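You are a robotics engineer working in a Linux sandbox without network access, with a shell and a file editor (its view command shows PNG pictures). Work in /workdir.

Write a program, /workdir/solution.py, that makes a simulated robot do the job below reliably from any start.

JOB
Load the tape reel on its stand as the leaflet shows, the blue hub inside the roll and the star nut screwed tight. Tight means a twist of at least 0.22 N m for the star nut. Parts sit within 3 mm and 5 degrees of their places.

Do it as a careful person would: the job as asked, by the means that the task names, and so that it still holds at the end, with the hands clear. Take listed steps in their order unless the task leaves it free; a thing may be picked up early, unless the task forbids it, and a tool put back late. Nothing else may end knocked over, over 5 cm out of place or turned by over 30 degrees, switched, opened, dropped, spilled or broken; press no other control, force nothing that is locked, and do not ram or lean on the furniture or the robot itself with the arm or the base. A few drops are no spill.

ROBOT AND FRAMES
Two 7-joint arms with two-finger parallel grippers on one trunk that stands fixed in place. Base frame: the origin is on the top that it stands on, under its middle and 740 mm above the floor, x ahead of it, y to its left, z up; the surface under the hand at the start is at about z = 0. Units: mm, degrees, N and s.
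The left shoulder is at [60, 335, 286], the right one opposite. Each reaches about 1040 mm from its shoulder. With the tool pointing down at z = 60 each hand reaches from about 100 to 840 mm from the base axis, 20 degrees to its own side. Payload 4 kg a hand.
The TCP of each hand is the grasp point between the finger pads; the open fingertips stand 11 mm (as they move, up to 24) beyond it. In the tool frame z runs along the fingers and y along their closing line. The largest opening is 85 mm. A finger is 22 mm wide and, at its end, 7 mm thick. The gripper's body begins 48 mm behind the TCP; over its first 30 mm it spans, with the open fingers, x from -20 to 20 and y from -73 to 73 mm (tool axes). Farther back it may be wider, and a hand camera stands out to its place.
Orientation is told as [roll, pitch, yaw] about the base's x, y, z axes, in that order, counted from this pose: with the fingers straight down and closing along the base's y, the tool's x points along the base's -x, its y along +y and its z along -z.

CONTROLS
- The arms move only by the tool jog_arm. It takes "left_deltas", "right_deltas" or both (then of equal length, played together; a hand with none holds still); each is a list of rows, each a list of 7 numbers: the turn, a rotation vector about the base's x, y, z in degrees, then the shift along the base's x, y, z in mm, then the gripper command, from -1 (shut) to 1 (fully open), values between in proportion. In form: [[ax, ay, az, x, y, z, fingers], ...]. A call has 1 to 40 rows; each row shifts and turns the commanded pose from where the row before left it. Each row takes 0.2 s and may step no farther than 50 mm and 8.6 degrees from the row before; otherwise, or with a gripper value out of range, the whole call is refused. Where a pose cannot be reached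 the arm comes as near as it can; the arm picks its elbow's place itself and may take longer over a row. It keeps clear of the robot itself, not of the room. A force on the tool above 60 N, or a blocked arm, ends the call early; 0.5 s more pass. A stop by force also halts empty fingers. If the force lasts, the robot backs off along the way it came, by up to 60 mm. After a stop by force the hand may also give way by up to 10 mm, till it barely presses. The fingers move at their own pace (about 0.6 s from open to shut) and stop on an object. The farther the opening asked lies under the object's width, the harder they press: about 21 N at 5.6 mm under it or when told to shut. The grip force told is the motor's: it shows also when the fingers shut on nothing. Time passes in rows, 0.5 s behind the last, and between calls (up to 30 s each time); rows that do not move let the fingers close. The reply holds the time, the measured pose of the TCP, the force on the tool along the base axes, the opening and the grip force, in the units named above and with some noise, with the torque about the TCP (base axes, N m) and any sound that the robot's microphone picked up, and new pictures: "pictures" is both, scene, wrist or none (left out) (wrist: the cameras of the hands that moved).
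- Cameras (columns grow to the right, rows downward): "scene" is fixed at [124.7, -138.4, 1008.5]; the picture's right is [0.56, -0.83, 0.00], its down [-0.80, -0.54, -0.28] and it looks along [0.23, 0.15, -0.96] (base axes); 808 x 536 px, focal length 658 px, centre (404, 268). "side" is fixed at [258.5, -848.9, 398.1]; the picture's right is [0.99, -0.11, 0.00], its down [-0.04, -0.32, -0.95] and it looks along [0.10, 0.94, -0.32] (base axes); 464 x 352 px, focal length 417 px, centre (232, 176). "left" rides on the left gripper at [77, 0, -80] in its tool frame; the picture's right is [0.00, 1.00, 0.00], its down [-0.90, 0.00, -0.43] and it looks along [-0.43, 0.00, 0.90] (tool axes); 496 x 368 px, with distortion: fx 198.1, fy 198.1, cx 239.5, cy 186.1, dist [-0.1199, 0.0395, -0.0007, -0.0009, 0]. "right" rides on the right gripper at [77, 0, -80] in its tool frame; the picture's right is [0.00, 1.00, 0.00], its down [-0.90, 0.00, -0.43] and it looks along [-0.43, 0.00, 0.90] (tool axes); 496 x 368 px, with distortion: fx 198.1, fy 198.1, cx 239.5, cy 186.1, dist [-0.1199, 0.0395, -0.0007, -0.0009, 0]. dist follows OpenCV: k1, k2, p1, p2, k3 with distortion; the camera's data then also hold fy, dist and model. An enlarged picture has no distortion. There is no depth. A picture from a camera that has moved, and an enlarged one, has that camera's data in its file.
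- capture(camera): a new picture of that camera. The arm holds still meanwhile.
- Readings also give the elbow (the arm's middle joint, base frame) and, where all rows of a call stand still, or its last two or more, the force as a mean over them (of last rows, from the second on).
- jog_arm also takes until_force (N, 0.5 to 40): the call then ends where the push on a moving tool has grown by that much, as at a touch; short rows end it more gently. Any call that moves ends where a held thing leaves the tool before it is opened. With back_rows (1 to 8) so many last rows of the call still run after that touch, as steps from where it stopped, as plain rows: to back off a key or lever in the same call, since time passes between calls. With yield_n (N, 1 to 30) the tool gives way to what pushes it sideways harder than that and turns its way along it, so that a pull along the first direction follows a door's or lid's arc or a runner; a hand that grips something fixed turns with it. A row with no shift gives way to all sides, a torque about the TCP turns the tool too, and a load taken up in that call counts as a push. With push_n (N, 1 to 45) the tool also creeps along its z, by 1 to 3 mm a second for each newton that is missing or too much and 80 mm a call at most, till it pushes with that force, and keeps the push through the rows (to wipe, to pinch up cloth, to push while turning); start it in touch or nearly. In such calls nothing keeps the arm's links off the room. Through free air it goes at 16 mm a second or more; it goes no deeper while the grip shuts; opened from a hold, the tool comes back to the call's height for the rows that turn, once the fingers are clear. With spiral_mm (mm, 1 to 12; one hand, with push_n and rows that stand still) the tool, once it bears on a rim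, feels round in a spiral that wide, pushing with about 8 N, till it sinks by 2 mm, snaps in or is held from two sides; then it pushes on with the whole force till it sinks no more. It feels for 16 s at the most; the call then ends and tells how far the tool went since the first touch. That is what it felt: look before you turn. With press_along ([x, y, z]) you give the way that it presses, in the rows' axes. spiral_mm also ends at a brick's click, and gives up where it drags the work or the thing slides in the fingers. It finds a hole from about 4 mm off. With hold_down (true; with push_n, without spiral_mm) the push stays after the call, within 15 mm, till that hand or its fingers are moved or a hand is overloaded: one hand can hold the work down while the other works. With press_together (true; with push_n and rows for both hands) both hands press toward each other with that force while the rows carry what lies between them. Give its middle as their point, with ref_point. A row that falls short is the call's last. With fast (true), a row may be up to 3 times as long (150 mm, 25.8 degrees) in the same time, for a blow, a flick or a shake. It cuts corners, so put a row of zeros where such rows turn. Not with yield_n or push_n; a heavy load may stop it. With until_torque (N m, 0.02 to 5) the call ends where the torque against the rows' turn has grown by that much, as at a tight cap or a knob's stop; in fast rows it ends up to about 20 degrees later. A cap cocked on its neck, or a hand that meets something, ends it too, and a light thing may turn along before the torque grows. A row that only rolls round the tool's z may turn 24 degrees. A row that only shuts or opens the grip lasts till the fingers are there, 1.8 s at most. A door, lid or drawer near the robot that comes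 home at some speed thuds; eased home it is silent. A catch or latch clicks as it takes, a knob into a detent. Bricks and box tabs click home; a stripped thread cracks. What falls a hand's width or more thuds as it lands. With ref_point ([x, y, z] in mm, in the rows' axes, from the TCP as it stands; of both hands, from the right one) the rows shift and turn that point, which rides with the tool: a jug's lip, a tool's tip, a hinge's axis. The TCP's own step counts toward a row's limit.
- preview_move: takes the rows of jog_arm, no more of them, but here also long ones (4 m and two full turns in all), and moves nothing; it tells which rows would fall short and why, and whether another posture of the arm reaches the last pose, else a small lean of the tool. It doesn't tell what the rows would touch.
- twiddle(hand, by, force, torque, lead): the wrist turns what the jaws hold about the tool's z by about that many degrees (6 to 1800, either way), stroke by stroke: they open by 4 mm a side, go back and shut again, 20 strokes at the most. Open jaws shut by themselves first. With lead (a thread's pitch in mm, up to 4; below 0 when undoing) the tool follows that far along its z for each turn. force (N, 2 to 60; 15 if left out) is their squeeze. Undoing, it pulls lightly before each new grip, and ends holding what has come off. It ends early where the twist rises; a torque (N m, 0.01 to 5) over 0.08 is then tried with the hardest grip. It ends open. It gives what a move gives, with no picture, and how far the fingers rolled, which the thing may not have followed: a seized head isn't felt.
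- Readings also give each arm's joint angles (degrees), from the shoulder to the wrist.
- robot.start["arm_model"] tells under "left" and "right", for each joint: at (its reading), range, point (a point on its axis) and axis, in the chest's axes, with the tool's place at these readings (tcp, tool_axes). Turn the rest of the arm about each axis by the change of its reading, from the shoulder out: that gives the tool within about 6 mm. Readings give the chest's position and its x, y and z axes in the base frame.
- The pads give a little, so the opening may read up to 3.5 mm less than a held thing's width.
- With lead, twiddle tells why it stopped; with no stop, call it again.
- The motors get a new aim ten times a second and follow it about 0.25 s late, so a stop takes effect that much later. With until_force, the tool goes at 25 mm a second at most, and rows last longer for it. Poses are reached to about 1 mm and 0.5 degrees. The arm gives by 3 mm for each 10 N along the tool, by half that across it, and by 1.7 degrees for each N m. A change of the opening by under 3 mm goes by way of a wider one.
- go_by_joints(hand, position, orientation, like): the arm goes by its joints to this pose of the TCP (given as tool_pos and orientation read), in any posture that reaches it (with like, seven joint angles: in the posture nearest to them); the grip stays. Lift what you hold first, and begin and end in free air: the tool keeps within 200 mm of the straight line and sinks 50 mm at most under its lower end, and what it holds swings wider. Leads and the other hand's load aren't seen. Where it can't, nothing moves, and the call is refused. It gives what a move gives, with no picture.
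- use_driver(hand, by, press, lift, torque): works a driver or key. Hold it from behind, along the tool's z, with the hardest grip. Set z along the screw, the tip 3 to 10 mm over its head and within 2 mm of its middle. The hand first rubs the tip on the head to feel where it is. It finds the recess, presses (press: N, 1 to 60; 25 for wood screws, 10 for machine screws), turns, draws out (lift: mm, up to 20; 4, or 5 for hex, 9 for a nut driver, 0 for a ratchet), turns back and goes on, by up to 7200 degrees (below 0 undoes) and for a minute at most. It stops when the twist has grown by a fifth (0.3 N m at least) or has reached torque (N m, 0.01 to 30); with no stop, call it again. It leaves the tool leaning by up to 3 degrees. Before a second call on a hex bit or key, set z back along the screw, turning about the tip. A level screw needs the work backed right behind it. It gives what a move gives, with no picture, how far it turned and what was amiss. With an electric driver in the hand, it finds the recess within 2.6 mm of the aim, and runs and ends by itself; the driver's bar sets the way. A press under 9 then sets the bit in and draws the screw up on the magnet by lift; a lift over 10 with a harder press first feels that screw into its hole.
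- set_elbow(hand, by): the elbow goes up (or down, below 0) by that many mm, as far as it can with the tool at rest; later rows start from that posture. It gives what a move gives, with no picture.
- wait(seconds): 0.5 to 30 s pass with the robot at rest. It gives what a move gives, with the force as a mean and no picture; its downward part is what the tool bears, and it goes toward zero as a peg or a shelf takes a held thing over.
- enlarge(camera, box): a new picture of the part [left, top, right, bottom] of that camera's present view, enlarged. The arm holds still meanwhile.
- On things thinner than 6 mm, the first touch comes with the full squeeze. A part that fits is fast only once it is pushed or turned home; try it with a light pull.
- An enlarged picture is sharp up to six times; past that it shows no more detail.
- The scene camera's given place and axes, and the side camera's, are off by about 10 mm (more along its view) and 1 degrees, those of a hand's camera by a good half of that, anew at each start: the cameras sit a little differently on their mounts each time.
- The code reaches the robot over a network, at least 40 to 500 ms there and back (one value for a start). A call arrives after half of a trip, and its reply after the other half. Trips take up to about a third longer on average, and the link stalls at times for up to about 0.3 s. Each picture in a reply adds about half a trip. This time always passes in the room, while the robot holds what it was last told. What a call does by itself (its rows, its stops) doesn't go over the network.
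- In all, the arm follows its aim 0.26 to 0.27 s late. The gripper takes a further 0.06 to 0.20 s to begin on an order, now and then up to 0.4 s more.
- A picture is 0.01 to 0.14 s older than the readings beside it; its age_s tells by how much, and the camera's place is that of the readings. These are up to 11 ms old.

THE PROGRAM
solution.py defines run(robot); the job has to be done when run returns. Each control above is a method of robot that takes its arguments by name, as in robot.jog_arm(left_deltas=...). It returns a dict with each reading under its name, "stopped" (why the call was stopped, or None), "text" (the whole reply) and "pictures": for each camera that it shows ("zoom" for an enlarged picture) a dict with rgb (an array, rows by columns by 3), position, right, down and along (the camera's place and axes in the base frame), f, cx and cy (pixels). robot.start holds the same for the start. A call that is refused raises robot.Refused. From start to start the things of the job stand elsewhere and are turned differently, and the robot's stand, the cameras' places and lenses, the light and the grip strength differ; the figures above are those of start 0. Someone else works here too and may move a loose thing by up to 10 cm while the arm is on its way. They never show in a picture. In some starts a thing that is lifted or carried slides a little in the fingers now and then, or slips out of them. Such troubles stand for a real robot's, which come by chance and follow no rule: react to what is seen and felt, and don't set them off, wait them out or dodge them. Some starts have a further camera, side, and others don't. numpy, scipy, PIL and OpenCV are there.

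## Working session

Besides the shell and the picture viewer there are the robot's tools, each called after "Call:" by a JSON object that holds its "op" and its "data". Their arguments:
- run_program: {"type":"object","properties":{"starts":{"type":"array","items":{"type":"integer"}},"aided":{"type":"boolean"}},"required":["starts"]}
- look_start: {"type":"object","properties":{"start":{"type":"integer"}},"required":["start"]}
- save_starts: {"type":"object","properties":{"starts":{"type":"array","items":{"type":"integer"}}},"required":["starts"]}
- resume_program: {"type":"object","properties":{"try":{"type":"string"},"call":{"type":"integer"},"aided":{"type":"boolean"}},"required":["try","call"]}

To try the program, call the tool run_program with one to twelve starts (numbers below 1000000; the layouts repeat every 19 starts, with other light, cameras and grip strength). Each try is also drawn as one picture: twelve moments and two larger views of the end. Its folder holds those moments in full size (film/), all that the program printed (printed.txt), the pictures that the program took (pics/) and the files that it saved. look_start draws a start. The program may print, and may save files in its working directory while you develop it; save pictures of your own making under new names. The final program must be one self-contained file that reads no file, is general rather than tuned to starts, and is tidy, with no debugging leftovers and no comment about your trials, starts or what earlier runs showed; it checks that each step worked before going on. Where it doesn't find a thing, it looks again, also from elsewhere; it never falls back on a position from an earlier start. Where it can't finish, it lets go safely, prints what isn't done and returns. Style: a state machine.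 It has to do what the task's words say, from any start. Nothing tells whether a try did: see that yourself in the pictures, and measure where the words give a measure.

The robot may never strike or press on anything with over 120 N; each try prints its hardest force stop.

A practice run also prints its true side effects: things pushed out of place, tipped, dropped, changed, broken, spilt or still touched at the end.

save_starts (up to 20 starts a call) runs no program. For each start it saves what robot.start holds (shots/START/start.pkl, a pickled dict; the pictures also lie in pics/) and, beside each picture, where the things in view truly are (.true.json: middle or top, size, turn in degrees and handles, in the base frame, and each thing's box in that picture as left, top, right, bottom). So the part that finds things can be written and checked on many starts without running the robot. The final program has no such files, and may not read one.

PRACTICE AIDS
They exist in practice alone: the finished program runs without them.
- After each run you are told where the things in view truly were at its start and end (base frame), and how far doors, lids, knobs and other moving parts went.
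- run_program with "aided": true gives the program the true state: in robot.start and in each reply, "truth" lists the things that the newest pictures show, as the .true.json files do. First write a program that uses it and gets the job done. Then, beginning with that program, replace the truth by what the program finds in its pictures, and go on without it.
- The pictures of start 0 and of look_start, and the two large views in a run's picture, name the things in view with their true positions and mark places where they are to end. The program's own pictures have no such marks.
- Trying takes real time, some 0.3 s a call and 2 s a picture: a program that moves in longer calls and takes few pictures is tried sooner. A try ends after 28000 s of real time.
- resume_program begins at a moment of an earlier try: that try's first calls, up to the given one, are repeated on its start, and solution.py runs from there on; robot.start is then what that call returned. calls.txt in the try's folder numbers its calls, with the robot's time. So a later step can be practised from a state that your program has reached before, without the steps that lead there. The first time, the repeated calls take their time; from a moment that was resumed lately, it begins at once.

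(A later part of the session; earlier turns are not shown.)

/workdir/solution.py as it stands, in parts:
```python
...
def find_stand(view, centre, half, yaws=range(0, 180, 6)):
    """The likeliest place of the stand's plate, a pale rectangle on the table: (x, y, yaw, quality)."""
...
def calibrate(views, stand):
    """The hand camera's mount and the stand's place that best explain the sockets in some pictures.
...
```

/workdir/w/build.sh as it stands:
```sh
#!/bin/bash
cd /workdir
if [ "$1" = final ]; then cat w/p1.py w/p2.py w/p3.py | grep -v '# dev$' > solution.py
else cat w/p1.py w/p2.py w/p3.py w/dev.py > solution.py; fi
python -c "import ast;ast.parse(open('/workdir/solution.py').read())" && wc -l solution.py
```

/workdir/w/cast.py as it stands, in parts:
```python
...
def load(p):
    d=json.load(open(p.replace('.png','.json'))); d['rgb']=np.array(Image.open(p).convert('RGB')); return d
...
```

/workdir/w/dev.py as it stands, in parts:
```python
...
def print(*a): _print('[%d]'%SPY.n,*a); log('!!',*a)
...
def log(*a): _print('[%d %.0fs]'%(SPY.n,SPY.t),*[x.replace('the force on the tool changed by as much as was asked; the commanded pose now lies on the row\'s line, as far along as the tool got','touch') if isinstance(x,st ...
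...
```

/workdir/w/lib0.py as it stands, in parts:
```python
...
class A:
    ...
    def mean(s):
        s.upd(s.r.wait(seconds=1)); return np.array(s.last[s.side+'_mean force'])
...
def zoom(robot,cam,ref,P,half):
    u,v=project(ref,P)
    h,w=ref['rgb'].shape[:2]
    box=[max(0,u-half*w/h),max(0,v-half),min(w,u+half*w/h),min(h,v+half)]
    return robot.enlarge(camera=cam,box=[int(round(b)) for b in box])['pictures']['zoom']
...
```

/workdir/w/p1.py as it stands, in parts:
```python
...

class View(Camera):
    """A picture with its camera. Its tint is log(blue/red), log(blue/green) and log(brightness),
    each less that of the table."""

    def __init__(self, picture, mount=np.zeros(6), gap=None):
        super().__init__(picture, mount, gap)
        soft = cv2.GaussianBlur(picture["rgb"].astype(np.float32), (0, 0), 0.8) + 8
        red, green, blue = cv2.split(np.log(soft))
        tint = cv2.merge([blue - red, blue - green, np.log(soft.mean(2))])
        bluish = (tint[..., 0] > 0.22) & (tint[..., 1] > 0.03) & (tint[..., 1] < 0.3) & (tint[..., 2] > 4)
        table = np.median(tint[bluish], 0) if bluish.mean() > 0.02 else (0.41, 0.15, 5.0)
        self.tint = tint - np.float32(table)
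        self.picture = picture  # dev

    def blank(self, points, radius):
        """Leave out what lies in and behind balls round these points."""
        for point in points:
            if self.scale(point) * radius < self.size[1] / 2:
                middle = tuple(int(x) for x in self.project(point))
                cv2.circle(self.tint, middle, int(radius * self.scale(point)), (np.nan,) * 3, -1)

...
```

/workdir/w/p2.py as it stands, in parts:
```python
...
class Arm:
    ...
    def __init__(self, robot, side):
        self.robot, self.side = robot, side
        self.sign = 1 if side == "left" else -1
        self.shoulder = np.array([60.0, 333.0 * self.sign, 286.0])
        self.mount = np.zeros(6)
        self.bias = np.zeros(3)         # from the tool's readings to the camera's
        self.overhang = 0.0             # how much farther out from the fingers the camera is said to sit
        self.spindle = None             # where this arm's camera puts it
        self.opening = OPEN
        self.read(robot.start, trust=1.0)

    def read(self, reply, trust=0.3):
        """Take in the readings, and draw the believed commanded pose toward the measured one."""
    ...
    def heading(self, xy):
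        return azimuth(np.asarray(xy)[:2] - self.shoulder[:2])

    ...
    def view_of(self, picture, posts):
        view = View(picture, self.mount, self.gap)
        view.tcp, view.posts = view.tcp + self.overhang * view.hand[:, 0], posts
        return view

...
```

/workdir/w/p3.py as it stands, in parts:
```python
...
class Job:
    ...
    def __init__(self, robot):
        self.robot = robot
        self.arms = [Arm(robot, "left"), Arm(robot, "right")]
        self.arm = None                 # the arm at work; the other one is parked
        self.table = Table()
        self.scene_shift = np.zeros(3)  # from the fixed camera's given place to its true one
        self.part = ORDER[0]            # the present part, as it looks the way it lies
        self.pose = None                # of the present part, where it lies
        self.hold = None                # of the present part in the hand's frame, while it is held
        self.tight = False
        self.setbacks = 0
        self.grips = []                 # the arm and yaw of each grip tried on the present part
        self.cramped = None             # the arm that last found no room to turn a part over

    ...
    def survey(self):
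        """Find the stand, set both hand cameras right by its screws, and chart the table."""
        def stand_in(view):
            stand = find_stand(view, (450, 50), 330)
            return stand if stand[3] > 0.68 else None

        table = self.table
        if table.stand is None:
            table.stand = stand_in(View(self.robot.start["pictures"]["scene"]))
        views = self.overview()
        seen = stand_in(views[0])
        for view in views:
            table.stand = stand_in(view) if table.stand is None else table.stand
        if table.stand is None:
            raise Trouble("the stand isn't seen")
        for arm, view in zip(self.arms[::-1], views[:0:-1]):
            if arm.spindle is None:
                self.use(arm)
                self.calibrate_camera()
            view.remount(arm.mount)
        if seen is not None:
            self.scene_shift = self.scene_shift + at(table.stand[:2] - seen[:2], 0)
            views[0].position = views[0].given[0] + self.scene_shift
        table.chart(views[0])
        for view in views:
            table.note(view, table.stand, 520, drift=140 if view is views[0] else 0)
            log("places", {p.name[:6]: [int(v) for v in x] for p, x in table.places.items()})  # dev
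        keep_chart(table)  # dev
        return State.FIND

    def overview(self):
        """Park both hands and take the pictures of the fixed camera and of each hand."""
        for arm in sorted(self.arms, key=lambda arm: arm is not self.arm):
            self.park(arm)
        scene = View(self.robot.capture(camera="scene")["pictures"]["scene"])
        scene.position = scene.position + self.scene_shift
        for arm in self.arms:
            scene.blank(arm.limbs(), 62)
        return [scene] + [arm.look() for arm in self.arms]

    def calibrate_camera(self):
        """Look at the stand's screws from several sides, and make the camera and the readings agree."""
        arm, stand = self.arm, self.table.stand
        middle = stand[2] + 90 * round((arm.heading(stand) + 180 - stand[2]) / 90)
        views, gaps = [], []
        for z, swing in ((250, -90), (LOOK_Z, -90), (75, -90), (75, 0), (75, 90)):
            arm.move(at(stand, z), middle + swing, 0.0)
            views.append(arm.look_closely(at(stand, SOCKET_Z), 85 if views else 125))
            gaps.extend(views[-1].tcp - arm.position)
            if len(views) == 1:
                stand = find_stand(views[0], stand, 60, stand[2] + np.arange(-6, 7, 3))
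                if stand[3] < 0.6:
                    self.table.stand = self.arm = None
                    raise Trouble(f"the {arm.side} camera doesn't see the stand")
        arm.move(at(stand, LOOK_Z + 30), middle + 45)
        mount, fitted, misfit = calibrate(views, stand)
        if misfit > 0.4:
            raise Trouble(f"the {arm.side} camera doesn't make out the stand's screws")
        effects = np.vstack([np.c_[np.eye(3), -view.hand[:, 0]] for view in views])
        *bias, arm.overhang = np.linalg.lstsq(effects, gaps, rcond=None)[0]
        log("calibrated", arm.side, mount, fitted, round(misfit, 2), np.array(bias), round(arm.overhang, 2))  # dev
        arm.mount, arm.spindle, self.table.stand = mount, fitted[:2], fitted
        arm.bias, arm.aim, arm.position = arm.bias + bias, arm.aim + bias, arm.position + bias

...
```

```bash
cd /workdir && python - <<'E'
def sub(p,old,new):
    s=open(p).read(); assert s.count(old)==1,(p,old,s.count(old)); open(p,'w').write(s.replace(old,new))
sub('w/p1.py','''class View(Camera):
    """A picture with its camera. Its tint is log(blue/red), log(blue/green) and log(brightness),
    each less that of the table."""

    def __init__(self, picture, mount=np.zeros(6), gap=None):
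        super().__init__(picture, mount, gap)
        soft = cv2.GaussianBlur(picture["rgb"].astype(np.float32), (0, 0), 0.8) + 8
        red, green, blue = cv2.split(np.log(soft))
        tint = cv2.merge([blue - red, blue - green, np.log(soft.mean(2))])
        bluish = (tint[..., 0] > 0.22) & (tint[..., 1] > 0.03) & (tint[..., 1] < 0.3) & (tint[..., 2] > 4)
        table = np.median(tint[bluish], 0) if bluish.mean() > 0.02 else (0.41, 0.15, 5.0)
        self.tint = tint - np.float32(table)
''','''def tint_of(picture):
    """For each pixel: log(blue/red), log(blue/green) and log(brightness)."""
    soft = cv2.GaussianBlur(picture["rgb"].astype(np.float32), (0, 0), 0.8) + 8
    red, green, blue = cv2.split(np.log(soft))
    return cv2.merge([blue - red, blue - green, np.log(soft.mean(2))])


def table_tint(tint, expected):
    """The typical tint of the pixels that look as the table is expected to, if there are enough of them."""
    u, v, light = np.moveaxis(tint - expected, -1, 0)
    alike = (u > -0.19) & (v > -0.12) & (v < 0.15) & (light > -1)
    return np.median(tint[alike], 0) if alike.mean() > 0.02 else expected


def usual_tint(picture):
    """The tint that a camera gives to the table, which is the bluest large thing in a wide picture."""
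    tint = tint_of(picture)
    lit = tint[tint[..., 2] > np.percentile(tint[..., 2], 90) - 1]
    bluest = np.median(lit[lit[:, 0] >= np.percentile(lit[:, 0], 85)], 0)
    return table_tint(tint, table_tint(tint, bluest))


class View(Camera):
    """A picture with its camera, and the tint of each pixel less that of the table."""

    def __init__(self, picture, usual, mount=np.zeros(6), gap=None):
        super().__init__(picture, mount, gap)
        tint = tint_of(picture)
        self.tint = tint - table_tint(tint, usual)
''')
sub('w/p2.py','view = View(picture, self.mount, self.gap)','view = View(picture, self.tint, self.mount, self.gap)')
sub('w/p2.py','''        self.mount = np.zeros(6)
''','''        self.tint = usual_tint(robot.start["pictures"][side])
        self.mount = np.zeros(6)
''')
sub('w/p3.py','View(self.robot.start["pictures"]["scene"])','View(self.robot.start["pictures"]["scene"], self.scene_tint)')
sub('w/p3.py','View(self.robot.capture(camera="scene")["pictures"]["scene"])','View(self.robot.capture(camera="scene")["pictures"]["scene"], self.scene_tint)')
sub('w/p3.py','''        self.scene_shift = np.zeros(3)  #''','''        self.scene_tint = usual_tint(robot.start["pictures"]["scene"])
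        self.scene_shift = np.zeros(3)  #''')
sub('w/p3.py','''        middle = stand[2] + 90 * round((arm.heading(stand) + 180 - stand[2]) / 90)
''','''        easiest = arm.heading(stand) + 180
        middle = stand[2] + 90 * round((easiest - stand[2]) / 90)
        middle += np.copysign(20 * (self.setbacks % 3), easiest - middle)       # after a setback, from other sides
''')
E
bash w/build.sh final; cp w/final_033.py w/old_sol.py
cat > w/cast2.py <<'E'
import sys,json,glob,os,re,numpy as np,cv2
sys.path.insert(0,'/workdir'); sys.path.insert(0,'/workdir/w')
import solution as S
from cast import load
np.set_printoptions(precision=2,suppress=True,linewidth=200)
seen={}
for d in sorted(glob.glob('/workdir/runs/*_start*'))+sorted(glob.glob('/workdir/shots/*')):
    k=int(re.findall(r'\d+',d)[-1]); seen[k]=d
D=[]
for k,d in sorted(seen.items()):
    for cam in ('scene','left','right'):
        pic=load(sorted(glob.glob(d+'/pics/*_%s.png'%cam))[0])
        T=S.tint_of(pic); b=(T[...,0]>0.22)&(T[...,1]>0.03)&(T[...,1]<0.3)&(T[...,2]>4)
        old=np.median(T[b],0); new=S.usual_tint(pic)
        # with casts
        r=[]
        for g in ((1.1,1,.9),(.9,1,1.1),(.6,.6,.6)):
            q=dict(pic,rgb=np.clip(pic['rgb']*np.array(g),0,255)); r.append(S.usual_tint(q)-new)
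        share=((T-new)[...,0]>-0.12)&(abs((T-new)[...,1])<0.1)&((T-new)[...,2]>-0.7)
        D.append(np.r_[new-old,np.ravel(r),share.mean()])
        if abs(new-old)[0]>0.04 or abs(new-old)[2]>0.12: print(k,cam,old,new,round(share.mean(),2))
D=np.array(D); print(D.min(0),D.mean(0),D.max(0),sep='\n')
E
python w/cast2.py
```

```text
1496 solution.py
[-0.04 -0.01 -0.   -0.19 -0.1  -0.02  0.17  0.08 -0.04 -0.02 -0.01 -0.48  0.22]
[-0.   -0.    0.   -0.19 -0.1  -0.01  0.19  0.09  0.01 -0.02 -0.   -0.48  0.42]
[ 0.01  0.    0.06 -0.18 -0.1  -0.01  0.2   0.1   0.02 -0.01 -0.   -0.46  0.69]
```

```bash
cd /workdir && cat > w/cal6.py <<'E'
import sys,json,glob,os,re,numpy as np,cv2
sys.path.insert(0,'/workdir'); sys.path.insert(0,'/workdir/w')
import solution as S, old_sol as O
from cast import load
np.set_printoptions(precision=2,suppress=True,linewidth=200)
STANDS=np.array([(460,-18),(540,18),(332,90),(332,190),(332,-110),(332,-10),(332,-210)])
for d in sorted(glob.glob('/workdir/runs/03[023]_start*')):
    ps=sorted(glob.glob(d+'/pics/*zoom.png'))[:10]
    line=os.path.basename(d)
    for cam,sub in (('right',ps[:5]),('left',ps[5:])):
        pics=[load(p) for p in sub]
        u=S.usual_tint(load(d+'/pics/000_%s.png'%cam))
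        res=[]
        for M,views in ((O,[O.View(p,np.zeros(6),85.3) for p in pics]),(S,[S.View(p,u,np.zeros(6),85.3) for p in pics])):
            c=views[1].tcp[:2]
            st=M.find_stand(views[0],c,30,np.r_[-6:7:3,84:97:3])
            q=min(M.find_stand(v,st,30,[st[2]])[3] for v in views)
            m,f,mis=M.calibrate(views,st); res.append((m,f,mis,q))
        line+='  %s mis %.2f>%.2f q %.2f>%.2f dm %.2f'%(cam,res[0][2],res[1][2],res[0][3],res[1][3],abs(res[0][0]-res[1][0]).max())
    print(line,flush=True)
E
time python w/cal6.py
```

```text
030_start64  right mis 0.07>0.07 q 0.78>0.79 dm 0.00  left mis 0.16>0.16 q 0.86>0.87 dm 0.00
030_start65  right mis 0.13>0.13 q 0.84>0.83 dm 0.00  left mis 0.12>0.12 q 0.82>0.82 dm 0.00
030_start66  right mis 0.10>0.10 q 0.81>0.82 dm 0.00  left mis 0.15>0.15 q 0.87>0.87 dm 0.00
030_start67  right mis 0.11>0.11 q 0.81>0.81 dm 0.00  left mis 0.10>0.10 q 0.84>0.84 dm 0.00
030_start68  right mis 0.11>0.11 q 0.52>0.52 dm 0.00  left mis 0.11>0.11 q 0.87>0.87 dm 0.00
030_start69  right mis 0.17>0.17 q 0.86>0.86 dm 0.00  left mis 0.13>0.13 q 0.85>0.85 dm 0.00
030_start70  right mis 0.17>0.17 q 0.71>0.71 dm 0.00  left mis 0.11>0.11 q 0.87>0.86 dm 0.00
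030_start71  right mis 0.10>0.10 q 0.65>0.65 dm 0.00  left mis 0.13>0.13 q 0.76>0.76 dm 0.00
030_start72  right mis 0.11>0.11 q 0.82>0.82 dm 0.00  left mis 0.09>0.09 q 0.86>0.84 dm 0.00
030_start73  right mis 0.09>0.09 q 0.80>0.79 dm 0.00  left mis 0.09>0.09 q 0.90>0.90 dm 0.00
030_start74  right mis 0.08>0.08 q 0.65>0.65 dm 0.00  left mis 0.08>0.08 q 0.80>0.80 dm 0.00
030_start75  right mis 0.09>0.09 q 0.71>0.71 dm 0.00  left mis 0.09>0.09 q 0.64>0.64 dm 0.00
032_start41  right mis 0.16>0.16 q 0.54>0.55 dm 0.00  left mis 0.10>0.10 q 0.81>0.81 dm 0.00
032_start74  right mis 0.11>0.11 q 0.66>0.66 dm 0.00  left mis 0.11>0.11 q 0.81>0.81 dm 0.00
032_start76  right mis 0.11>0.11 q 0.83>0.83 dm 0.00  left mis 0.10>0.10 q 0.87>0.87 dm 0.00
032_start77  right mis 0.10>0.10 q 0.82>0.84 dm 0.00  left mis 0.08>0.08 q 0.79>0.80 dm 0.00
032_start78  right mis 0.11>0.11 q 0.84>0.83 dm 0.00  left mis 0.11>0.11 q 0.83>0.83 dm 0.00
032_start79  right mis 0.10>0.10 q 0.89>0.89 dm 0.00  left mis 0.12>0.12 q 0.68>0.67 dm 0.00
032_start80  right mis 0.08>0.08 q 0.83>0.83 dm 0.00  left mis 0.15>0.15 q 0.81>0.81 dm 0.00
032_start81  right mis 0.08>0.08 q 0.87>0.87 dm 0.00  left mis 0.11>0.11 q 0.86>0.86 dm 0.00
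032_start82  right mis 0.16>0.16 q 0.62>0.62 dm 0.00  left mis 0.11>0.11 q 0.84>0.84 dm 0.00
032_start83  right mis 0.10>0.10 q 0.70>0.71 dm 0.00  left mis 0.14>0.14 q 0.88>0.88 dm 0.00
032_start84  right mis 0.10>0.10 q 0.87>0.87 dm 0.00  left mis 0.16>0.16 q 0.88>0.87 dm 0.00
032_start85  right mis 0.12>0.12 q 0.87>0.87 dm 0.00  left mis 0.14>0.14 q 0.85>0.85 dm 0.00
033_start86  right mis 0.09>0.09 q 0.76>0.76 dm 0.00  left mis 0.14>0.14 q 0.84>0.83 dm 0.00
033_start87  right mis 0.14>0.14 q 0.85>0.85 dm 0.00  left mis 0.06>0.06 q 0.83>0.83 dm 0.00
033_start88  right mis 0.11>0.11 q 0.70>0.70 dm 0.00  left mis 0.13>0.13 q 0.87>0.87 dm 0.00
033_start89  right mis 0.14>0.14 q 0.71>0.71 dm 0.00  left mis 0.11>0.11 q 0.88>0.89 dm 0.00
033_start90  right mis 0.08>0.08 q 0.58>0.59 dm 0.00  left mis 0.10>0.10 q 0.62>0.62 dm 0.00
033_start91  right mis 0.14>0.14 q 0.89>0.89 dm 0.00  left mis 0.13>0.13 q 0.70>0.70 dm 0.00
033_start92  right mis 0.14>0.14 q 0.85>0.85 dm 0.00  left mis 0.13>0.13 q 0.77>0.78 dm 0.00
033_start93  right mis 0.09>0.09 q 0.73>0.74 dm 0.00  left mis 0.11>0.11 q 0.77>0.77 dm 0.00
033_start94  right mis 0.11>0.11 q 0.70>0.70 dm 0.00  left mis 0.13>0.13 q 0.40>0.40 dm 0.00
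033_start95  right mis 0.15>0.15 q 0.84>0.84 dm 0.00  left mis 0.15>0.15 q 0.77>0.78 dm 0.00
033_start96  right mis 0.11>0.11 q 0.82>0.82 dm 0.00  left mis 0.19>0.19 q 0.84>0.84 dm 0.00
033_start97  right mis inf>0.12 q 0.30>0.68 dm 24.12  left mis inf>0.15 q 0.30>0.59 dm 18.97
real	6m19.651s
user	6m18.849s
sys	0m0.665s
```

```bash
cd /workdir && cat > w/cal7.py <<'E'
import sys,json,glob,os,re,numpy as np,cv2
sys.path.insert(0,'/workdir'); sys.path.insert(0,'/workdir/w')
import solution as S
from cast import load
rows=[]
for d,cam,a in (('033_start94','left',5),('030_start68','right',0)):
    d='/workdir/runs/'+d
    ps=sorted(glob.glob(d+'/pics/*zoom.png'))[a:a+5]
    u=S.usual_tint(load(d+'/pics/000_%s.png'%cam))
    A=[];B=[]
    for p in ps:
        pic=load(p); v=S.View(pic,u,np.zeros(6),85.3)
        U,V,L=np.moveaxis(v.tint,-1,0)
        neutral=(U<-.21)&(U>-.72)&(V>-.36)&(V<.02)
        m=np.dstack([(U>=-.21)&(V<.12)&(V>-.13)&(L>-.75),neutral&(L>-.45),neutral])*255
        A.append(cv2.resize(pic['rgb'][...,::-1],(300,222))); B.append(cv2.resize(m.astype(np.uint8),(300,222)))
    rows+=[np.hstack(A),np.hstack(B)]
cv2.imwrite('/workdir/w/c97.png',np.vstack(rows))
E
python w/cal7.py
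```

```text
(no output)
```

View /workdir/w/c97.png

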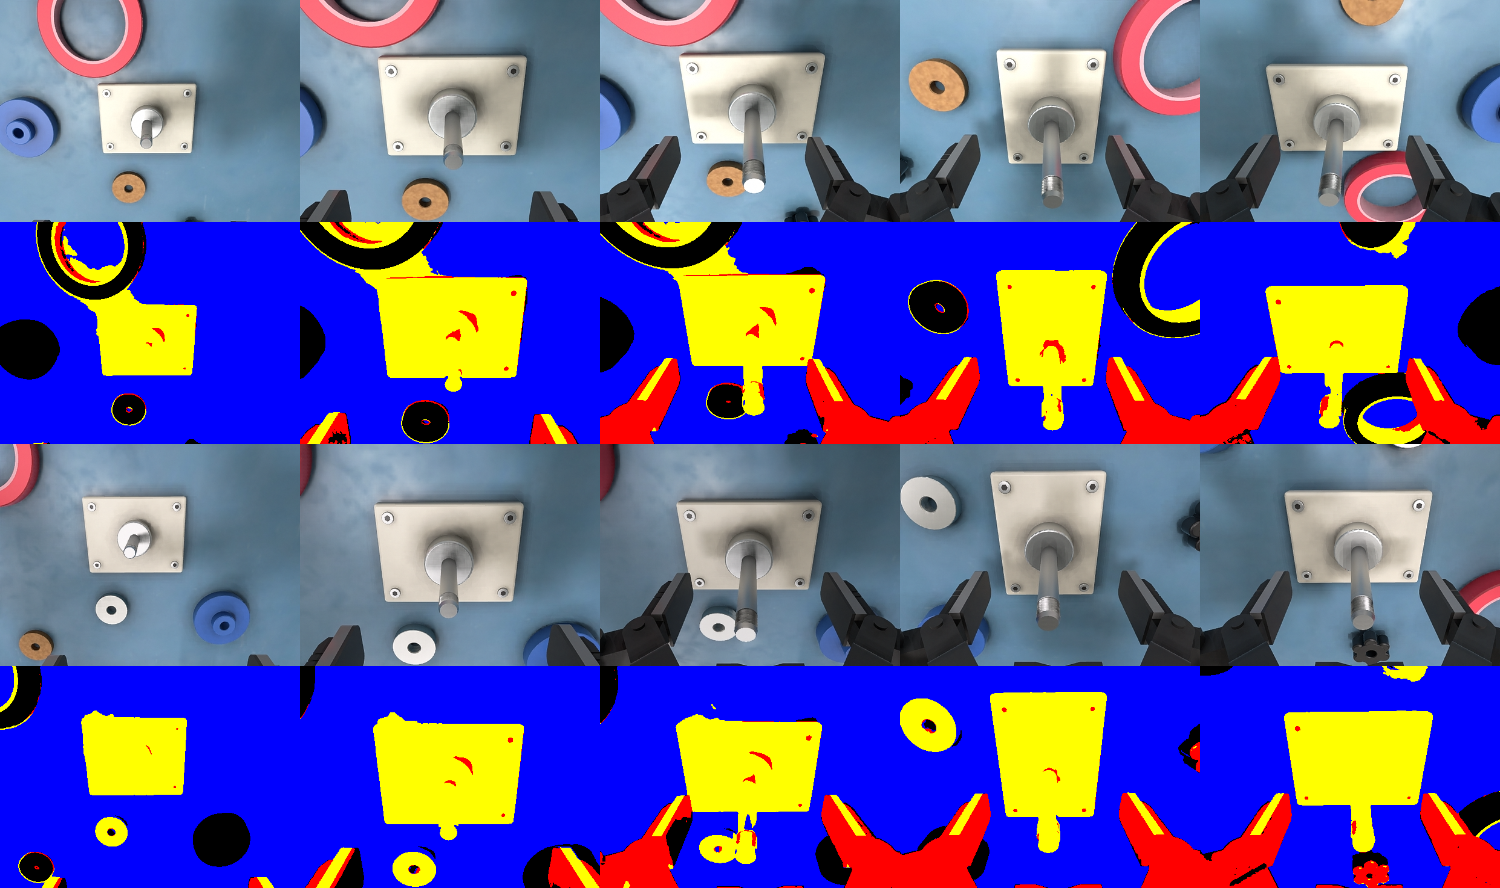

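Call:
{"op": "run_program", "data": {"starts": [97,98,99,100,101,102,103,104,105,106,107,108], "aided": false}}

```text
start 97: the program ran to its end; ended at 1178 s after 499 calls; force stops 1, the hardest at 70 N; side effects: none; picture: runs/034_start97/film.png
truly, at the start (base frame, mm): cork brake ring middle [311.0, -79.0, 5.0], turned -166.0 degrees; grey flange middle [165.0, -100.0, 8.0], turned 161.0 degrees; fresh tape roll middle [234.0, 86.0, 10.0], turned 157.0 degrees; blue core hub middle [694.0, 107.0, 17.0], turned 117.0 degrees; white flange middle [813.0, -134.0, 8.0], turned 177.0 degrees; thrust collar middle [634.0, -31.0, 6.0], turned -51.0 degrees; star nut middle [410.0, 76.0, 11.0], turned 49.0 degrees; leaflet middle [455.0, 311.0, 133.0], turned 5.0 degrees
truly, at the end (base frame, mm): cork brake ring middle [460.0, -18.0, 35.0], turned -169.0 degrees; grey flange middle [460.0, -18.0, 48.0], turned 161.0 degrees; fresh tape roll middle [460.0, -18.0, 53.0], turned 157.0 degrees; blue core hub middle [460.0, -18.0, 60.0], turned 117.0 degrees; white flange middle [461.0, -19.0, 71.0], turned 177.0 degrees; thrust collar middle [460.0, -18.0, 85.0], turned -51.0 degrees; star nut middle [410.0, 76.0, 11.0], turned 49.0 degrees; leaflet middle [438.0, 353.0, 133.0], turned 0.0 degrees
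grasp: the cork ring is no longer where it was
verify: the thrust collar isn't on the spindle
find: the left arm was stopped: stopped in row 21 (left hand): the force on the tool passed its limit at 70 N (the readings are from after the stop); the commanded pose is now the measured one
find: the thrust collar isn't seen anywhere
find: the thrust collar isn't seen anywhere
find: the thrust collar isn't seen anywhere
Not done: thrust collar, star nut

start 98: the program ran to its end; ended at 804 s after 348 calls; force stops 0; side effects: none; picture: runs/034_start98/film.png
truly, at the start (base frame, mm): cork brake ring middle [430.0, 129.0, 5.0], turned -133.0 degrees; grey flange middle [248.0, 307.0, 8.0], turned -81.0 degrees; fresh tape roll middle [448.0, 277.0, 10.0], turned -73.0 degrees; blue core hub middle [205.0, -13.0, 17.0], turned -1.0 degrees; white flange middle [296.0, -270.0, 8.0], turned -111.0 degrees; thrust collar middle [210.0, 133.0, 6.0], turned 38.0 degrees; star nut middle [469.0, -86.0, 11.0], turned 3.0 degrees; leaflet middle [659.0, 33.0, 133.0], turned -86.0 degrees
truly, at the end (base frame, mm): cork brake ring middle [332.0, 90.0, 35.0], turned -133.0 degrees; grey flange middle [332.0, 90.0, 48.0], turned -71.0 degrees; fresh tape roll middle [332.0, 90.0, 53.0], turned -73.0 degrees; blue core hub middle [332.0, 90.0, 60.0], turned -3.0 degrees; white flange middle [333.0, 89.0, 71.0], turned -114.0 degrees; thrust collar middle [332.0, 90.0, 85.0], turned 44.0 degrees; star nut middle [332.0, 90.0, 101.0], turned 59.0 degrees
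grasp: the blue hub is no longer where it was
carry: the right arm was stopped: stopped in row 10 (right hand): the held thing left the tool; the commanded pose is now the measured one
The reel is loaded and the star nut is tight.

start 99: the program ran to its end; ended at 702 s after 305 calls; force stops 0; side effects: none; picture: runs/034_start99/film.png
truly, at the start (base frame, mm): cork brake ring middle [276.0, 242.0, 5.0], turned 146.0 degrees; grey flange middle [361.0, 387.0, 8.0], turned -94.0 degrees; fresh tape roll middle [410.0, 228.0, 10.0], turned -91.0 degrees; blue core hub middle [186.0, 89.0, 17.0], turned -152.0 degrees; white flange middle [574.0, -203.0, 8.0], turned 132.0 degrees; thrust collar middle [445.0, -49.0, 6.0], turned 104.0 degrees; star nut middle [414.0, 62.0, 11.0], turned -19.0 degrees; leaflet middle [632.0, 155.0, 133.0], turned -81.0 degrees
truly, at the end (base frame, mm): grey flange middle [332.0, 90.0, 48.0], turned -95.0 degrees; fresh tape roll middle [332.0, 90.0, 53.0], turned -91.0 degrees; blue core hub middle [332.0, 90.0, 60.0], turned -152.0 degrees; white flange middle [331.0, 90.0, 71.0], turned 127.0 degrees; thrust collar middle [332.0, 90.0, 85.0], turned 104.0 degrees; star nut middle [332.0, 90.0, 101.0], turned 95.0 degrees
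The reel is loaded and the star nut is tight.

start 100: the program ran to its end; ended at 735 s after 316 calls; force stops 0; side effects: none; picture: runs/034_start100/film.png
truly, at the start (base frame, mm): cork brake ring middle [421.0, 99.0, 5.0], turned -20.0 degrees; grey flange middle [241.0, -217.0, 8.0], turned 22.0 degrees; fresh tape roll middle [312.0, 98.0, 10.0], turned -174.0 degrees; blue core hub middle [529.0, -209.0, 17.0], turned 30.0 degrees; white flange middle [756.0, 171.0, 8.0], turned 175.0 degrees; thrust collar middle [568.0, -48.0, 6.0], turned -49.0 degrees; star nut middle [596.0, 49.0, 11.0], turned -105.0 degrees; leaflet middle [408.0, 313.0, 133.0], turned -5.0 degrees
truly, at the end (base frame, mm): cork brake ring middle [460.0, -18.0, 35.0], turned -23.0 degrees; grey flange middle [460.0, -18.0, 48.0], turned 22.0 degrees; fresh tape roll middle [460.0, -18.0, 53.0], turned -173.0 degrees; blue core hub middle [460.0, -18.0, 60.0], turned 30.0 degrees; white flange middle [460.0, -18.0, 71.0], turned 175.0 degrees; thrust collar middle [460.0, -18.0, 85.0], turned -50.0 degrees; star nut middle [460.0, -18.0, 101.0], turned -122.0 degrees; leaflet middle [408.0, 313.0, 133.0], turned -5.0 degrees
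grasp: the tape roll is no longer where it was
The reel is loaded and the star nut is tight.

start 101: the program ran to its end; ended at 665 s after 303 calls; force stops 0; side effects: none; picture: runs/034_start101/film.png
truly, at the start (base frame, mm): cork brake ring middle [434.0, -139.0, 5.0], turned 36.0 degrees; grey flange middle [191.0, -7.0, 8.0], turned -40.0 degrees; fresh tape roll middle [426.0, 119.0, 10.0], turned -179.0 degrees; blue core hub middle [680.0, -101.0, 17.0], turned -106.0 degrees; white flange middle [731.0, 70.0, 8.0], turned -104.0 degrees; thrust collar middle [560.0, 83.0, 6.0], turned 33.0 degrees; star nut middle [517.0, -150.0, 11.0], turned 145.0 degrees; leaflet middle [435.0, 317.0, 133.0], turned -4.0 degrees
truly, at the end (base frame, mm): cork brake ring middle [460.0, -18.0, 35.0], turned 35.0 degrees; grey flange middle [460.0, -18.0, 48.0], turned -41.0 degrees; fresh tape roll middle [460.0, -18.0, 53.0], turned -179.0 degrees; blue core hub middle [460.0, -18.0, 60.0], turned -106.0 degrees; white flange middle [461.0, -19.0, 71.0], turned -104.0 degrees; thrust collar middle [460.0, -18.0, 85.0], turned 33.0 degrees; star nut middle [460.0, -18.0, 101.0], turned 177.0 degrees; leaflet middle [435.0, 317.0, 133.0], turned -4.0 degrees
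The reel is loaded and the star nut is tight.

start 102: the program ran to its end; ended at 661 s after 301 calls; force stops 0; side effects: none; picture: runs/034_start102/film.png
truly, at the start (base frame, mm): cork brake ring middle [465.0, 214.0, 5.0], turned -2.0 degrees; grey flange middle [420.0, 380.0, 8.0], turned 26.0 degrees; fresh tape roll middle [447.0, -7.0, 10.0], turned 81.0 degrees; blue core hub middle [230.0, 192.0, 17.0], turned -118.0 degrees; white flange middle [307.0, -226.0, 8.0], turned 16.0 degrees; thrust collar middle [196.0, -33.0, 6.0], turned -146.0 degrees; star nut middle [211.0, 76.0, 11.0], turned -17.0 degrees; leaflet middle [654.0, 117.0, 133.0], turned -89.0 degrees
truly, at the end (base frame, mm): cork brake ring middle [332.0, 90.0, 35.0], turned 2.0 degrees; grey flange middle [332.0, 90.0, 48.0], turned 25.0 degrees; fresh tape roll middle [332.0, 90.0, 53.0], turned 81.0 degrees; blue core hub middle [332.0, 90.0, 60.0], turned -115.0 degrees; white flange middle [332.0, 90.0, 71.0], turned 15.0 degrees; thrust collar middle [332.0, 90.0, 85.0], turned -146.0 degrees; star nut middle [332.0, 90.0, 101.0], turned -84.0 degrees
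grasp: the cork ring is no longer where it was
The reel is loaded and the star nut is tight.

start 103: the program ran to its end; ended at 754 s after 317 calls; force stops 0; side effects: none; picture: runs/034_start103/film.png
truly, at the start (base frame, mm): cork brake ring middle [440.0, 92.0, 5.0], turned 147.0 degrees; grey flange middle [446.0, 424.0, 8.0], turned 107.0 degrees; fresh tape roll middle [217.0, 242.0, 10.0], turned 35.0 degrees; blue core hub middle [156.0, 92.0, 17.0], turned -10.0 degrees; white flange middle [477.0, -276.0, 8.0], turned 40.0 degrees; thrust collar middle [153.0, 0.0, 6.0], turned 147.0 degrees; star nut middle [371.0, 211.0, 11.0], turned -102.0 degrees; leaflet middle [660.0, 61.0, 133.0], turned -93.0 degrees
truly, at the end (base frame, mm): cork brake ring middle [332.0, 90.0, 35.0], turned 148.0 degrees; grey flange middle [332.0, 90.0, 48.0], turned 107.0 degrees; fresh tape roll middle [332.0, 90.0, 53.0], turned 34.0 degrees; blue core hub middle [332.0, 90.0, 60.0], turned -10.0 degrees; white flange middle [332.0, 90.0, 71.0], turned 45.0 degrees; thrust collar middle [332.0, 90.0, 85.0], turned 147.0 degrees; star nut middle [332.0, 90.0, 101.0], turned 177.0 degrees
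The reel is loaded and the star nut is tight.

start 104: the program ran to its end; ended at 736 s after 312 calls; force stops 0; side effects: none; picture: runs/034_start104/film.png
truly, at the start (base frame, mm): cork brake ring middle [185.0, 222.0, 5.0], turned 135.0 degrees; grey flange middle [271.0, 467.0, 8.0], turned -60.0 degrees; fresh tape roll middle [384.0, 297.0, 10.0], turned 94.0 degrees; blue core hub middle [400.0, 160.0, 17.0], turned -138.0 degrees; white flange middle [324.0, -286.0, 8.0], turned 34.0 degrees; thrust collar middle [377.0, -62.0, 6.0], turned -134.0 degrees; star nut middle [285.0, -12.0, 11.0], turned 147.0 degrees; leaflet middle [580.0, 67.0, 133.0], turned -89.0 degrees
truly, at the end (base frame, mm): cork brake ring middle [282.0, 140.0, 35.0], turned 134.0 degrees; grey flange middle [282.0, 140.0, 48.0], turned -60.0 degrees; fresh tape roll middle [282.0, 140.0, 53.0], turned 94.0 degrees; blue core hub middle [282.0, 140.0, 60.0], turned -138.0 degrees; white flange middle [283.0, 140.0, 71.0], turned 33.0 degrees; thrust collar middle [282.0, 140.0, 85.0], turned -134.0 degrees; star nut middle [282.0, 140.0, 101.0], turned 160.0 degrees
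The reel is loaded and the star nut is tight.

start 105: the program ran to its end; ended at 780 s after 314 calls; force stops 0; side effects: none; picture: runs/034_start105/film.png
truly, at the start (base frame, mm): cork brake ring middle [511.0, -98.0, 5.0], turned 98.0 degrees; grey flange middle [713.0, 148.0, 8.0], turned -120.0 degrees; fresh tape roll middle [695.0, -48.0, 10.0], turned 180.0 degrees; blue core hub middle [551.0, 127.0, 17.0], turned 129.0 degrees; white flange middle [241.0, -60.0, 8.0], turned 21.0 degrees; thrust collar middle [398.0, 127.0, 6.0], turned 141.0 degrees; star nut middle [392.0, -25.0, 11.0], turned -24.0 degrees; leaflet middle [500.0, -320.0, 133.0], turned -177.0 degrees
truly, at the end (base frame, mm): cork brake ring middle [540.0, 18.0, 35.0], turned 97.0 degrees; grey flange middle [540.0, 18.0, 48.0], turned -122.0 degrees; fresh tape roll middle [540.0, 18.0, 53.0], turned 179.0 degrees; blue core hub middle [540.0, 18.0, 60.0], turned 128.0 degrees; white flange middle [541.0, 18.0, 71.0], turned 20.0 degrees; thrust collar middle [540.0, 18.0, 85.0], turned 137.0 degrees; star nut middle [540.0, 18.0, 101.0], turned 4.0 degrees; leaflet middle [500.0, -320.0, 133.0], turned -177.0 degrees
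carry: the left arm was stopped: stopped in row 7 (left hand): the held thing left the tool; the commanded pose is now the measured one
The reel is loaded and the star nut is tight.

start 106: the program ran to its end; ended at 696 s after 322 calls; force stops 0; side effects: none; picture: runs/034_start106/film.png
truly, at the start (base frame, mm): cork brake ring middle [173.0, 243.0, 5.0], turned 30.0 degrees; grey flange middle [316.0, 420.0, 8.0], turned -103.0 degrees; fresh tape roll middle [422.0, 250.0, 10.0], turned -90.0 degrees; blue core hub middle [221.0, -26.0, 17.0], turned -173.0 degrees; white flange middle [447.0, -217.0, 8.0], turned -132.0 degrees; thrust collar middle [234.0, 125.0, 6.0], turned -36.0 degrees; star nut middle [471.0, 106.0, 11.0], turned -116.0 degrees; leaflet middle [668.0, 119.0, 133.0], turned -86.0 degrees
truly, at the end (base frame, mm): cork brake ring middle [332.0, 90.0, 35.0], turned 30.0 degrees; grey flange middle [332.0, 90.0, 48.0], turned -103.0 degrees; fresh tape roll middle [332.0, 90.0, 53.0], turned -90.0 degrees; blue core hub middle [332.0, 90.0, 60.0], turned -172.0 degrees; white flange middle [333.0, 90.0, 71.0], turned -132.0 degrees; thrust collar middle [332.0, 90.0, 85.0], turned -36.0 degrees; star nut middle [332.0, 90.0, 101.0], turned -122.0 degrees
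The reel is loaded and the star nut is tight.

start 107: the program ran to its end; ended at 759 s after 321 calls; force stops 0; side effects: none; picture: runs/034_start107/film.png
truly, at the start (base frame, mm): cork brake ring middle [440.0, -192.0, 5.0], turned -87.0 degrees; grey flange middle [211.0, -185.0, 8.0], turned -159.0 degrees; fresh tape roll middle [244.0, 66.0, 10.0], turned 13.0 degrees; blue core hub middle [702.0, -13.0, 17.0], turned 71.0 degrees; white flange middle [866.0, -69.0, 8.0], turned -130.0 degrees; thrust collar middle [599.0, -104.0, 6.0], turned -109.0 degrees; star nut middle [378.0, 95.0, 11.0], turned -157.0 degrees; leaflet middle [529.0, 281.0, 133.0], turned -3.0 degrees
truly, at the end (base frame, mm): cork brake ring middle [460.0, -18.0, 35.0], turned -85.0 degrees; grey flange middle [460.0, -18.0, 48.0], turned -158.0 degrees; fresh tape roll middle [460.0, -18.0, 53.0], turned 13.0 degrees; blue core hub middle [460.0, -18.0, 60.0], turned 71.0 degrees; white flange middle [460.0, -17.0, 71.0], turned -130.0 degrees; thrust collar middle [460.0, -18.0, 85.0], turned -111.0 degrees; star nut middle [460.0, -18.0, 101.0], turned -123.0 degrees; leaflet middle [529.0, 281.0, 133.0], turned -3.0 degrees
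The reel is loaded and the star nut is tight.

start 108: the program ran to its end; ended at 830 s after 340 calls; force stops 0; side effects: none; picture: runs/034_start108/film.png
truly, at the start (base frame, mm): cork brake ring middle [237.0, 26.0, 5.0], turned 84.0 degrees; grey flange middle [188.0, 293.0, 8.0], turned -89.0 degrees; fresh tape roll middle [408.0, 276.0, 10.0], turned 179.0 degrees; blue core hub middle [344.0, -51.0, 17.0], turned 88.0 degrees; white flange middle [300.0, -218.0, 8.0], turned -131.0 degrees; thrust collar middle [474.0, 90.0, 6.0], turned -161.0 degrees; star nut middle [191.0, 113.0, 11.0], turned -164.0 degrees; leaflet middle [643.0, 199.0, 133.0], turned -82.0 degrees
truly, at the end (base frame, mm): cork brake ring middle [332.0, 90.0, 35.0], turned 84.0 degrees; grey flange middle [332.0, 90.0, 48.0], turned -89.0 degrees; fresh tape roll middle [332.0, 90.0, 53.0], turned 179.0 degrees; blue core hub middle [332.0, 90.0, 60.0], turned 74.0 degrees; white flange middle [332.0, 89.0, 71.0], turned -131.0 degrees; thrust collar middle [332.0, 90.0, 85.0], turned -161.0 degrees; star nut middle [332.0, 90.0, 101.0], turned 169.0 degrees
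carry: the left arm was stopped: stopped in row 7 (left hand): the held thing left the tool; the commanded pose is now the measured one
grasp: the star nut is no longer where it was
The reel is loaded and the star nut is tight.
```

```bash
cd /workdir && d=runs/034_start97; cat $d/printed.txt | cut -c1-160; awk '$1>=205 && $1<=330' $d/calls.txt | awk '{printf "%s:%s:%s ", $1,$2,$4}'; echo; ls $d/pics | grep png | tr '\n' ' '
```

```text
grasp: the cork ring is no longer where it was
verify: the thrust collar isn't on the spindle
find: the left arm was stopped: stopped in row 21 (left hand): the force on the tool passed its limit at 70 N (the readings are from after the stop); the comman
find: the thrust collar isn't seen anywhere
find: the thrust collar isn't seen anywhere
find: the thrust collar isn't seen anywhere
Not done: thrust collar, star nut
205:421.0:enlarge 206:423.3:jog_arm 207:425.9:jog_arm 208:428.1:jog_arm 209:430.5:jog_arm 210:430.8:enlarge 211:434.1:jog_arm 212:435.3:jog_arm 213:438.8:jog_arm 214:439.8:jog_arm 215:442.6:jog_arm 216:443.7:jog_arm 217:445.5:jog_arm 218:446.5:jog_arm 219:447.9:jog_arm 220:449.1:jog_arm 221:449.4:enlarge 222:453.1:jog_arm 223:453.4:capture 224:454.6:enlarge 225:458.5:jog_arm 226:461.1:jog_arm 227:461.4:capture 228:466.2:jog_arm 229:466.5:capture 230:467.7:enlarge 231:469.6:jog_arm 232:470.9:jog_arm 233:473.9:jog_arm 234:474.1:enlarge 235:475.4:jog_arm 236:477.4:jog_arm 237:478.6:jog_arm 238:479.6:jog_arm 239:481.4:jog_arm 240:481.8:enlarge 241:483.4:jog_arm 242:485.4:jog_arm 243:487.4:jog_arm 244:489.7:jog_arm 245:490.0:enlarge 246:492.3:jog_arm 247:495.0:jog_arm 248:502.2:jog_arm 249:503.4:jog_arm 250:505.0:jog_arm 251:507.7:jog_arm 252:509.1:jog_arm 253:510.9:jog_arm 254:511.9:jog_arm 255:513.2:jog_arm 256:514.4:jog_arm 257:514.7:enlarge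 258:516.0:jog_arm 259:516.2:enlarge 260:517.8:jog_arm 261:518.1:capture 262:519.7:enlarge 263:527.9:jog_arm 264:528.2:capture 265:534.2:jog_arm 266:534.4:capture 267:543.0:jog_arm 268:545.1:set_elbow 269:545.4:capture 270:549.3:jog_arm 271:551.4:jog_arm 272:555.8:go_by_joints 273:556.1:capture 274:556.5:capture 275:556.9:capture 276:564.8:jog_arm 277:567.5:jog_arm 278:567.8:capture 279:573.6:jog_arm 280:575.8:set_elbow 281:576.1:capture 282:584.8:jog_arm 283:585.1:capture 284:589.2:jog_arm 285:591.2:jog_arm 286:595.4:go_by_joints 287:599.4:jog_arm 288:603.4:jog_arm 289:603.6:capture 290:605.4:enlarge 291:613.4:jog_arm 292:615.8:jog_arm 293:617.7:set_elbow 294:619.7:jog_arm 295:623.3:go_by_joints 296:627.5:jog_arm 297:633.3:jog_arm 298:634.7:jog_arm 299:636.5:jog_arm 300:637.5:jog_arm 301:638.9:jog_arm 302:643.5:jog_arm 303:646.9:jog_arm 304:647.2:capture 305:652.9:jog_arm 306:655.2:set_elbow 307:655.5:capture 308:664.2:jog_arm 309:664.5:capture 310:669.0:jog_arm 311:671.1:jog_arm 312:675.1:go_by_joints 313:679.1:jog_arm 314:684.1:jog_arm 315:684.4:capture 316:686.3:enlarge 317:694.0:jog_arm 318:696.4:jog_arm 319:698.2:set_elbow 320:700.2:jog_arm 321:704.4:go_by_joints 322:704.7:capture 323:705.3:capture 324:705.7:capture 325:713.4:jog_arm 326:715.8:jog_arm 327:716.0:capture 328:722.1:jog_arm 329:722.4:capture 330:731.4:jog_arm 
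000_left.png 000_right.png 000_scene.png 000_side.png 007_scene.png 008_left.png 009_right.png 013_zoom.png 016_zoom.png 018_zoom.png 021_zoom.png 023_zoom.png 035_zoom.png 037_zoom.png 040_zoom.png 042_zoom.png 045_zoom.png 055_right.png 056_zoom.png 061_zoom.png 068_right.png 070_right.png 071_zoom.png 076_zoom.png 082_zoom.png 088_zoom.png 103_zoom.png 105_right.png 106_zoom.png 111_zoom.png 117_zoom.png 122_zoom.png 135_zoom.png 142_left.png 143_zoom.png 148_zoom.png 153_zoom.png 159_zoom.png 170_zoom.png 172_left.png 173_zoom.png 178_zoom.png 183_zoom.png 189_zoom.png 201_zoom.png 207_right.png 208_zoom.png 213_zoom.png 218_zoom.png 229_right.png 230_zoom.png 235_zoom.png 240_zoom.png 245_zoom.png 257_zoom.png 259_right.png 260_zoom.png 264_right.png 266_right.png 267_zoom.png 271_zoom.png 277_zoom.png 283_zoom.png 296_zoom.png 298_zoom.png 300_right.png 301_zoom.png 303_right.png 305_right.png 309_right.png 313_scene.png 314_left.png 315_right.png 318_left.png 321_left.png 323_left.png 330_right.png 331_zoom.png 346_left.png 349_left.png 352_left.png 358_right.png 359_zoom.png 366_scene.png 367_left.png 368_right.png 371_right.png 373_right.png 376_right.png 378_right.png 379_zoom.png 387_left.png 388_zoom.png 389_zoom.png 390_zoom.png 391_zoom.png 393_left.png 394_zoom.png 395_zoom.png 396_zoom.png 397_zoom.png 400_left.png 401_zoom.png 402_zoom.png 403_zoom.png 404_zoom.png 411_left.png 414_left.png 416_left.png 423_right.png 424_zoom.png 430_scene.png 431_left.png 432_right.png 435_right.png 437_right.png 440_right.png 442_right.png 443_zoom.png 444_zoom.png 452_left.png 453_zoom.png 454_zoom.png 455_zoom.png 456_zoom.png 458_left.png 459_zoom.png 460_zoom.png 461_zoom.png 462_zoom.png 464_left.png 465_zoom.png 466_zoom.png 467_zoom.png 468_zoom.png 476_left.png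 479_left.png 481_left.png 487_right.png 488_zoom.png 495_scene.png 496_left.png 497_right.png 500_right.png 502_right.png 505_right.png 511_left.png 512_zoom.png 513_zoom.png 515_zoom.png 516_zoom.png 523_right.png 524_zoom.png 532_left.png 533_zoom.png 534_zoom.png 536_zoom.png 537_zoom.png 539_left.png 540_zoom.png 541_zoom.png 542_zoom.png 543_zoom.png 
```

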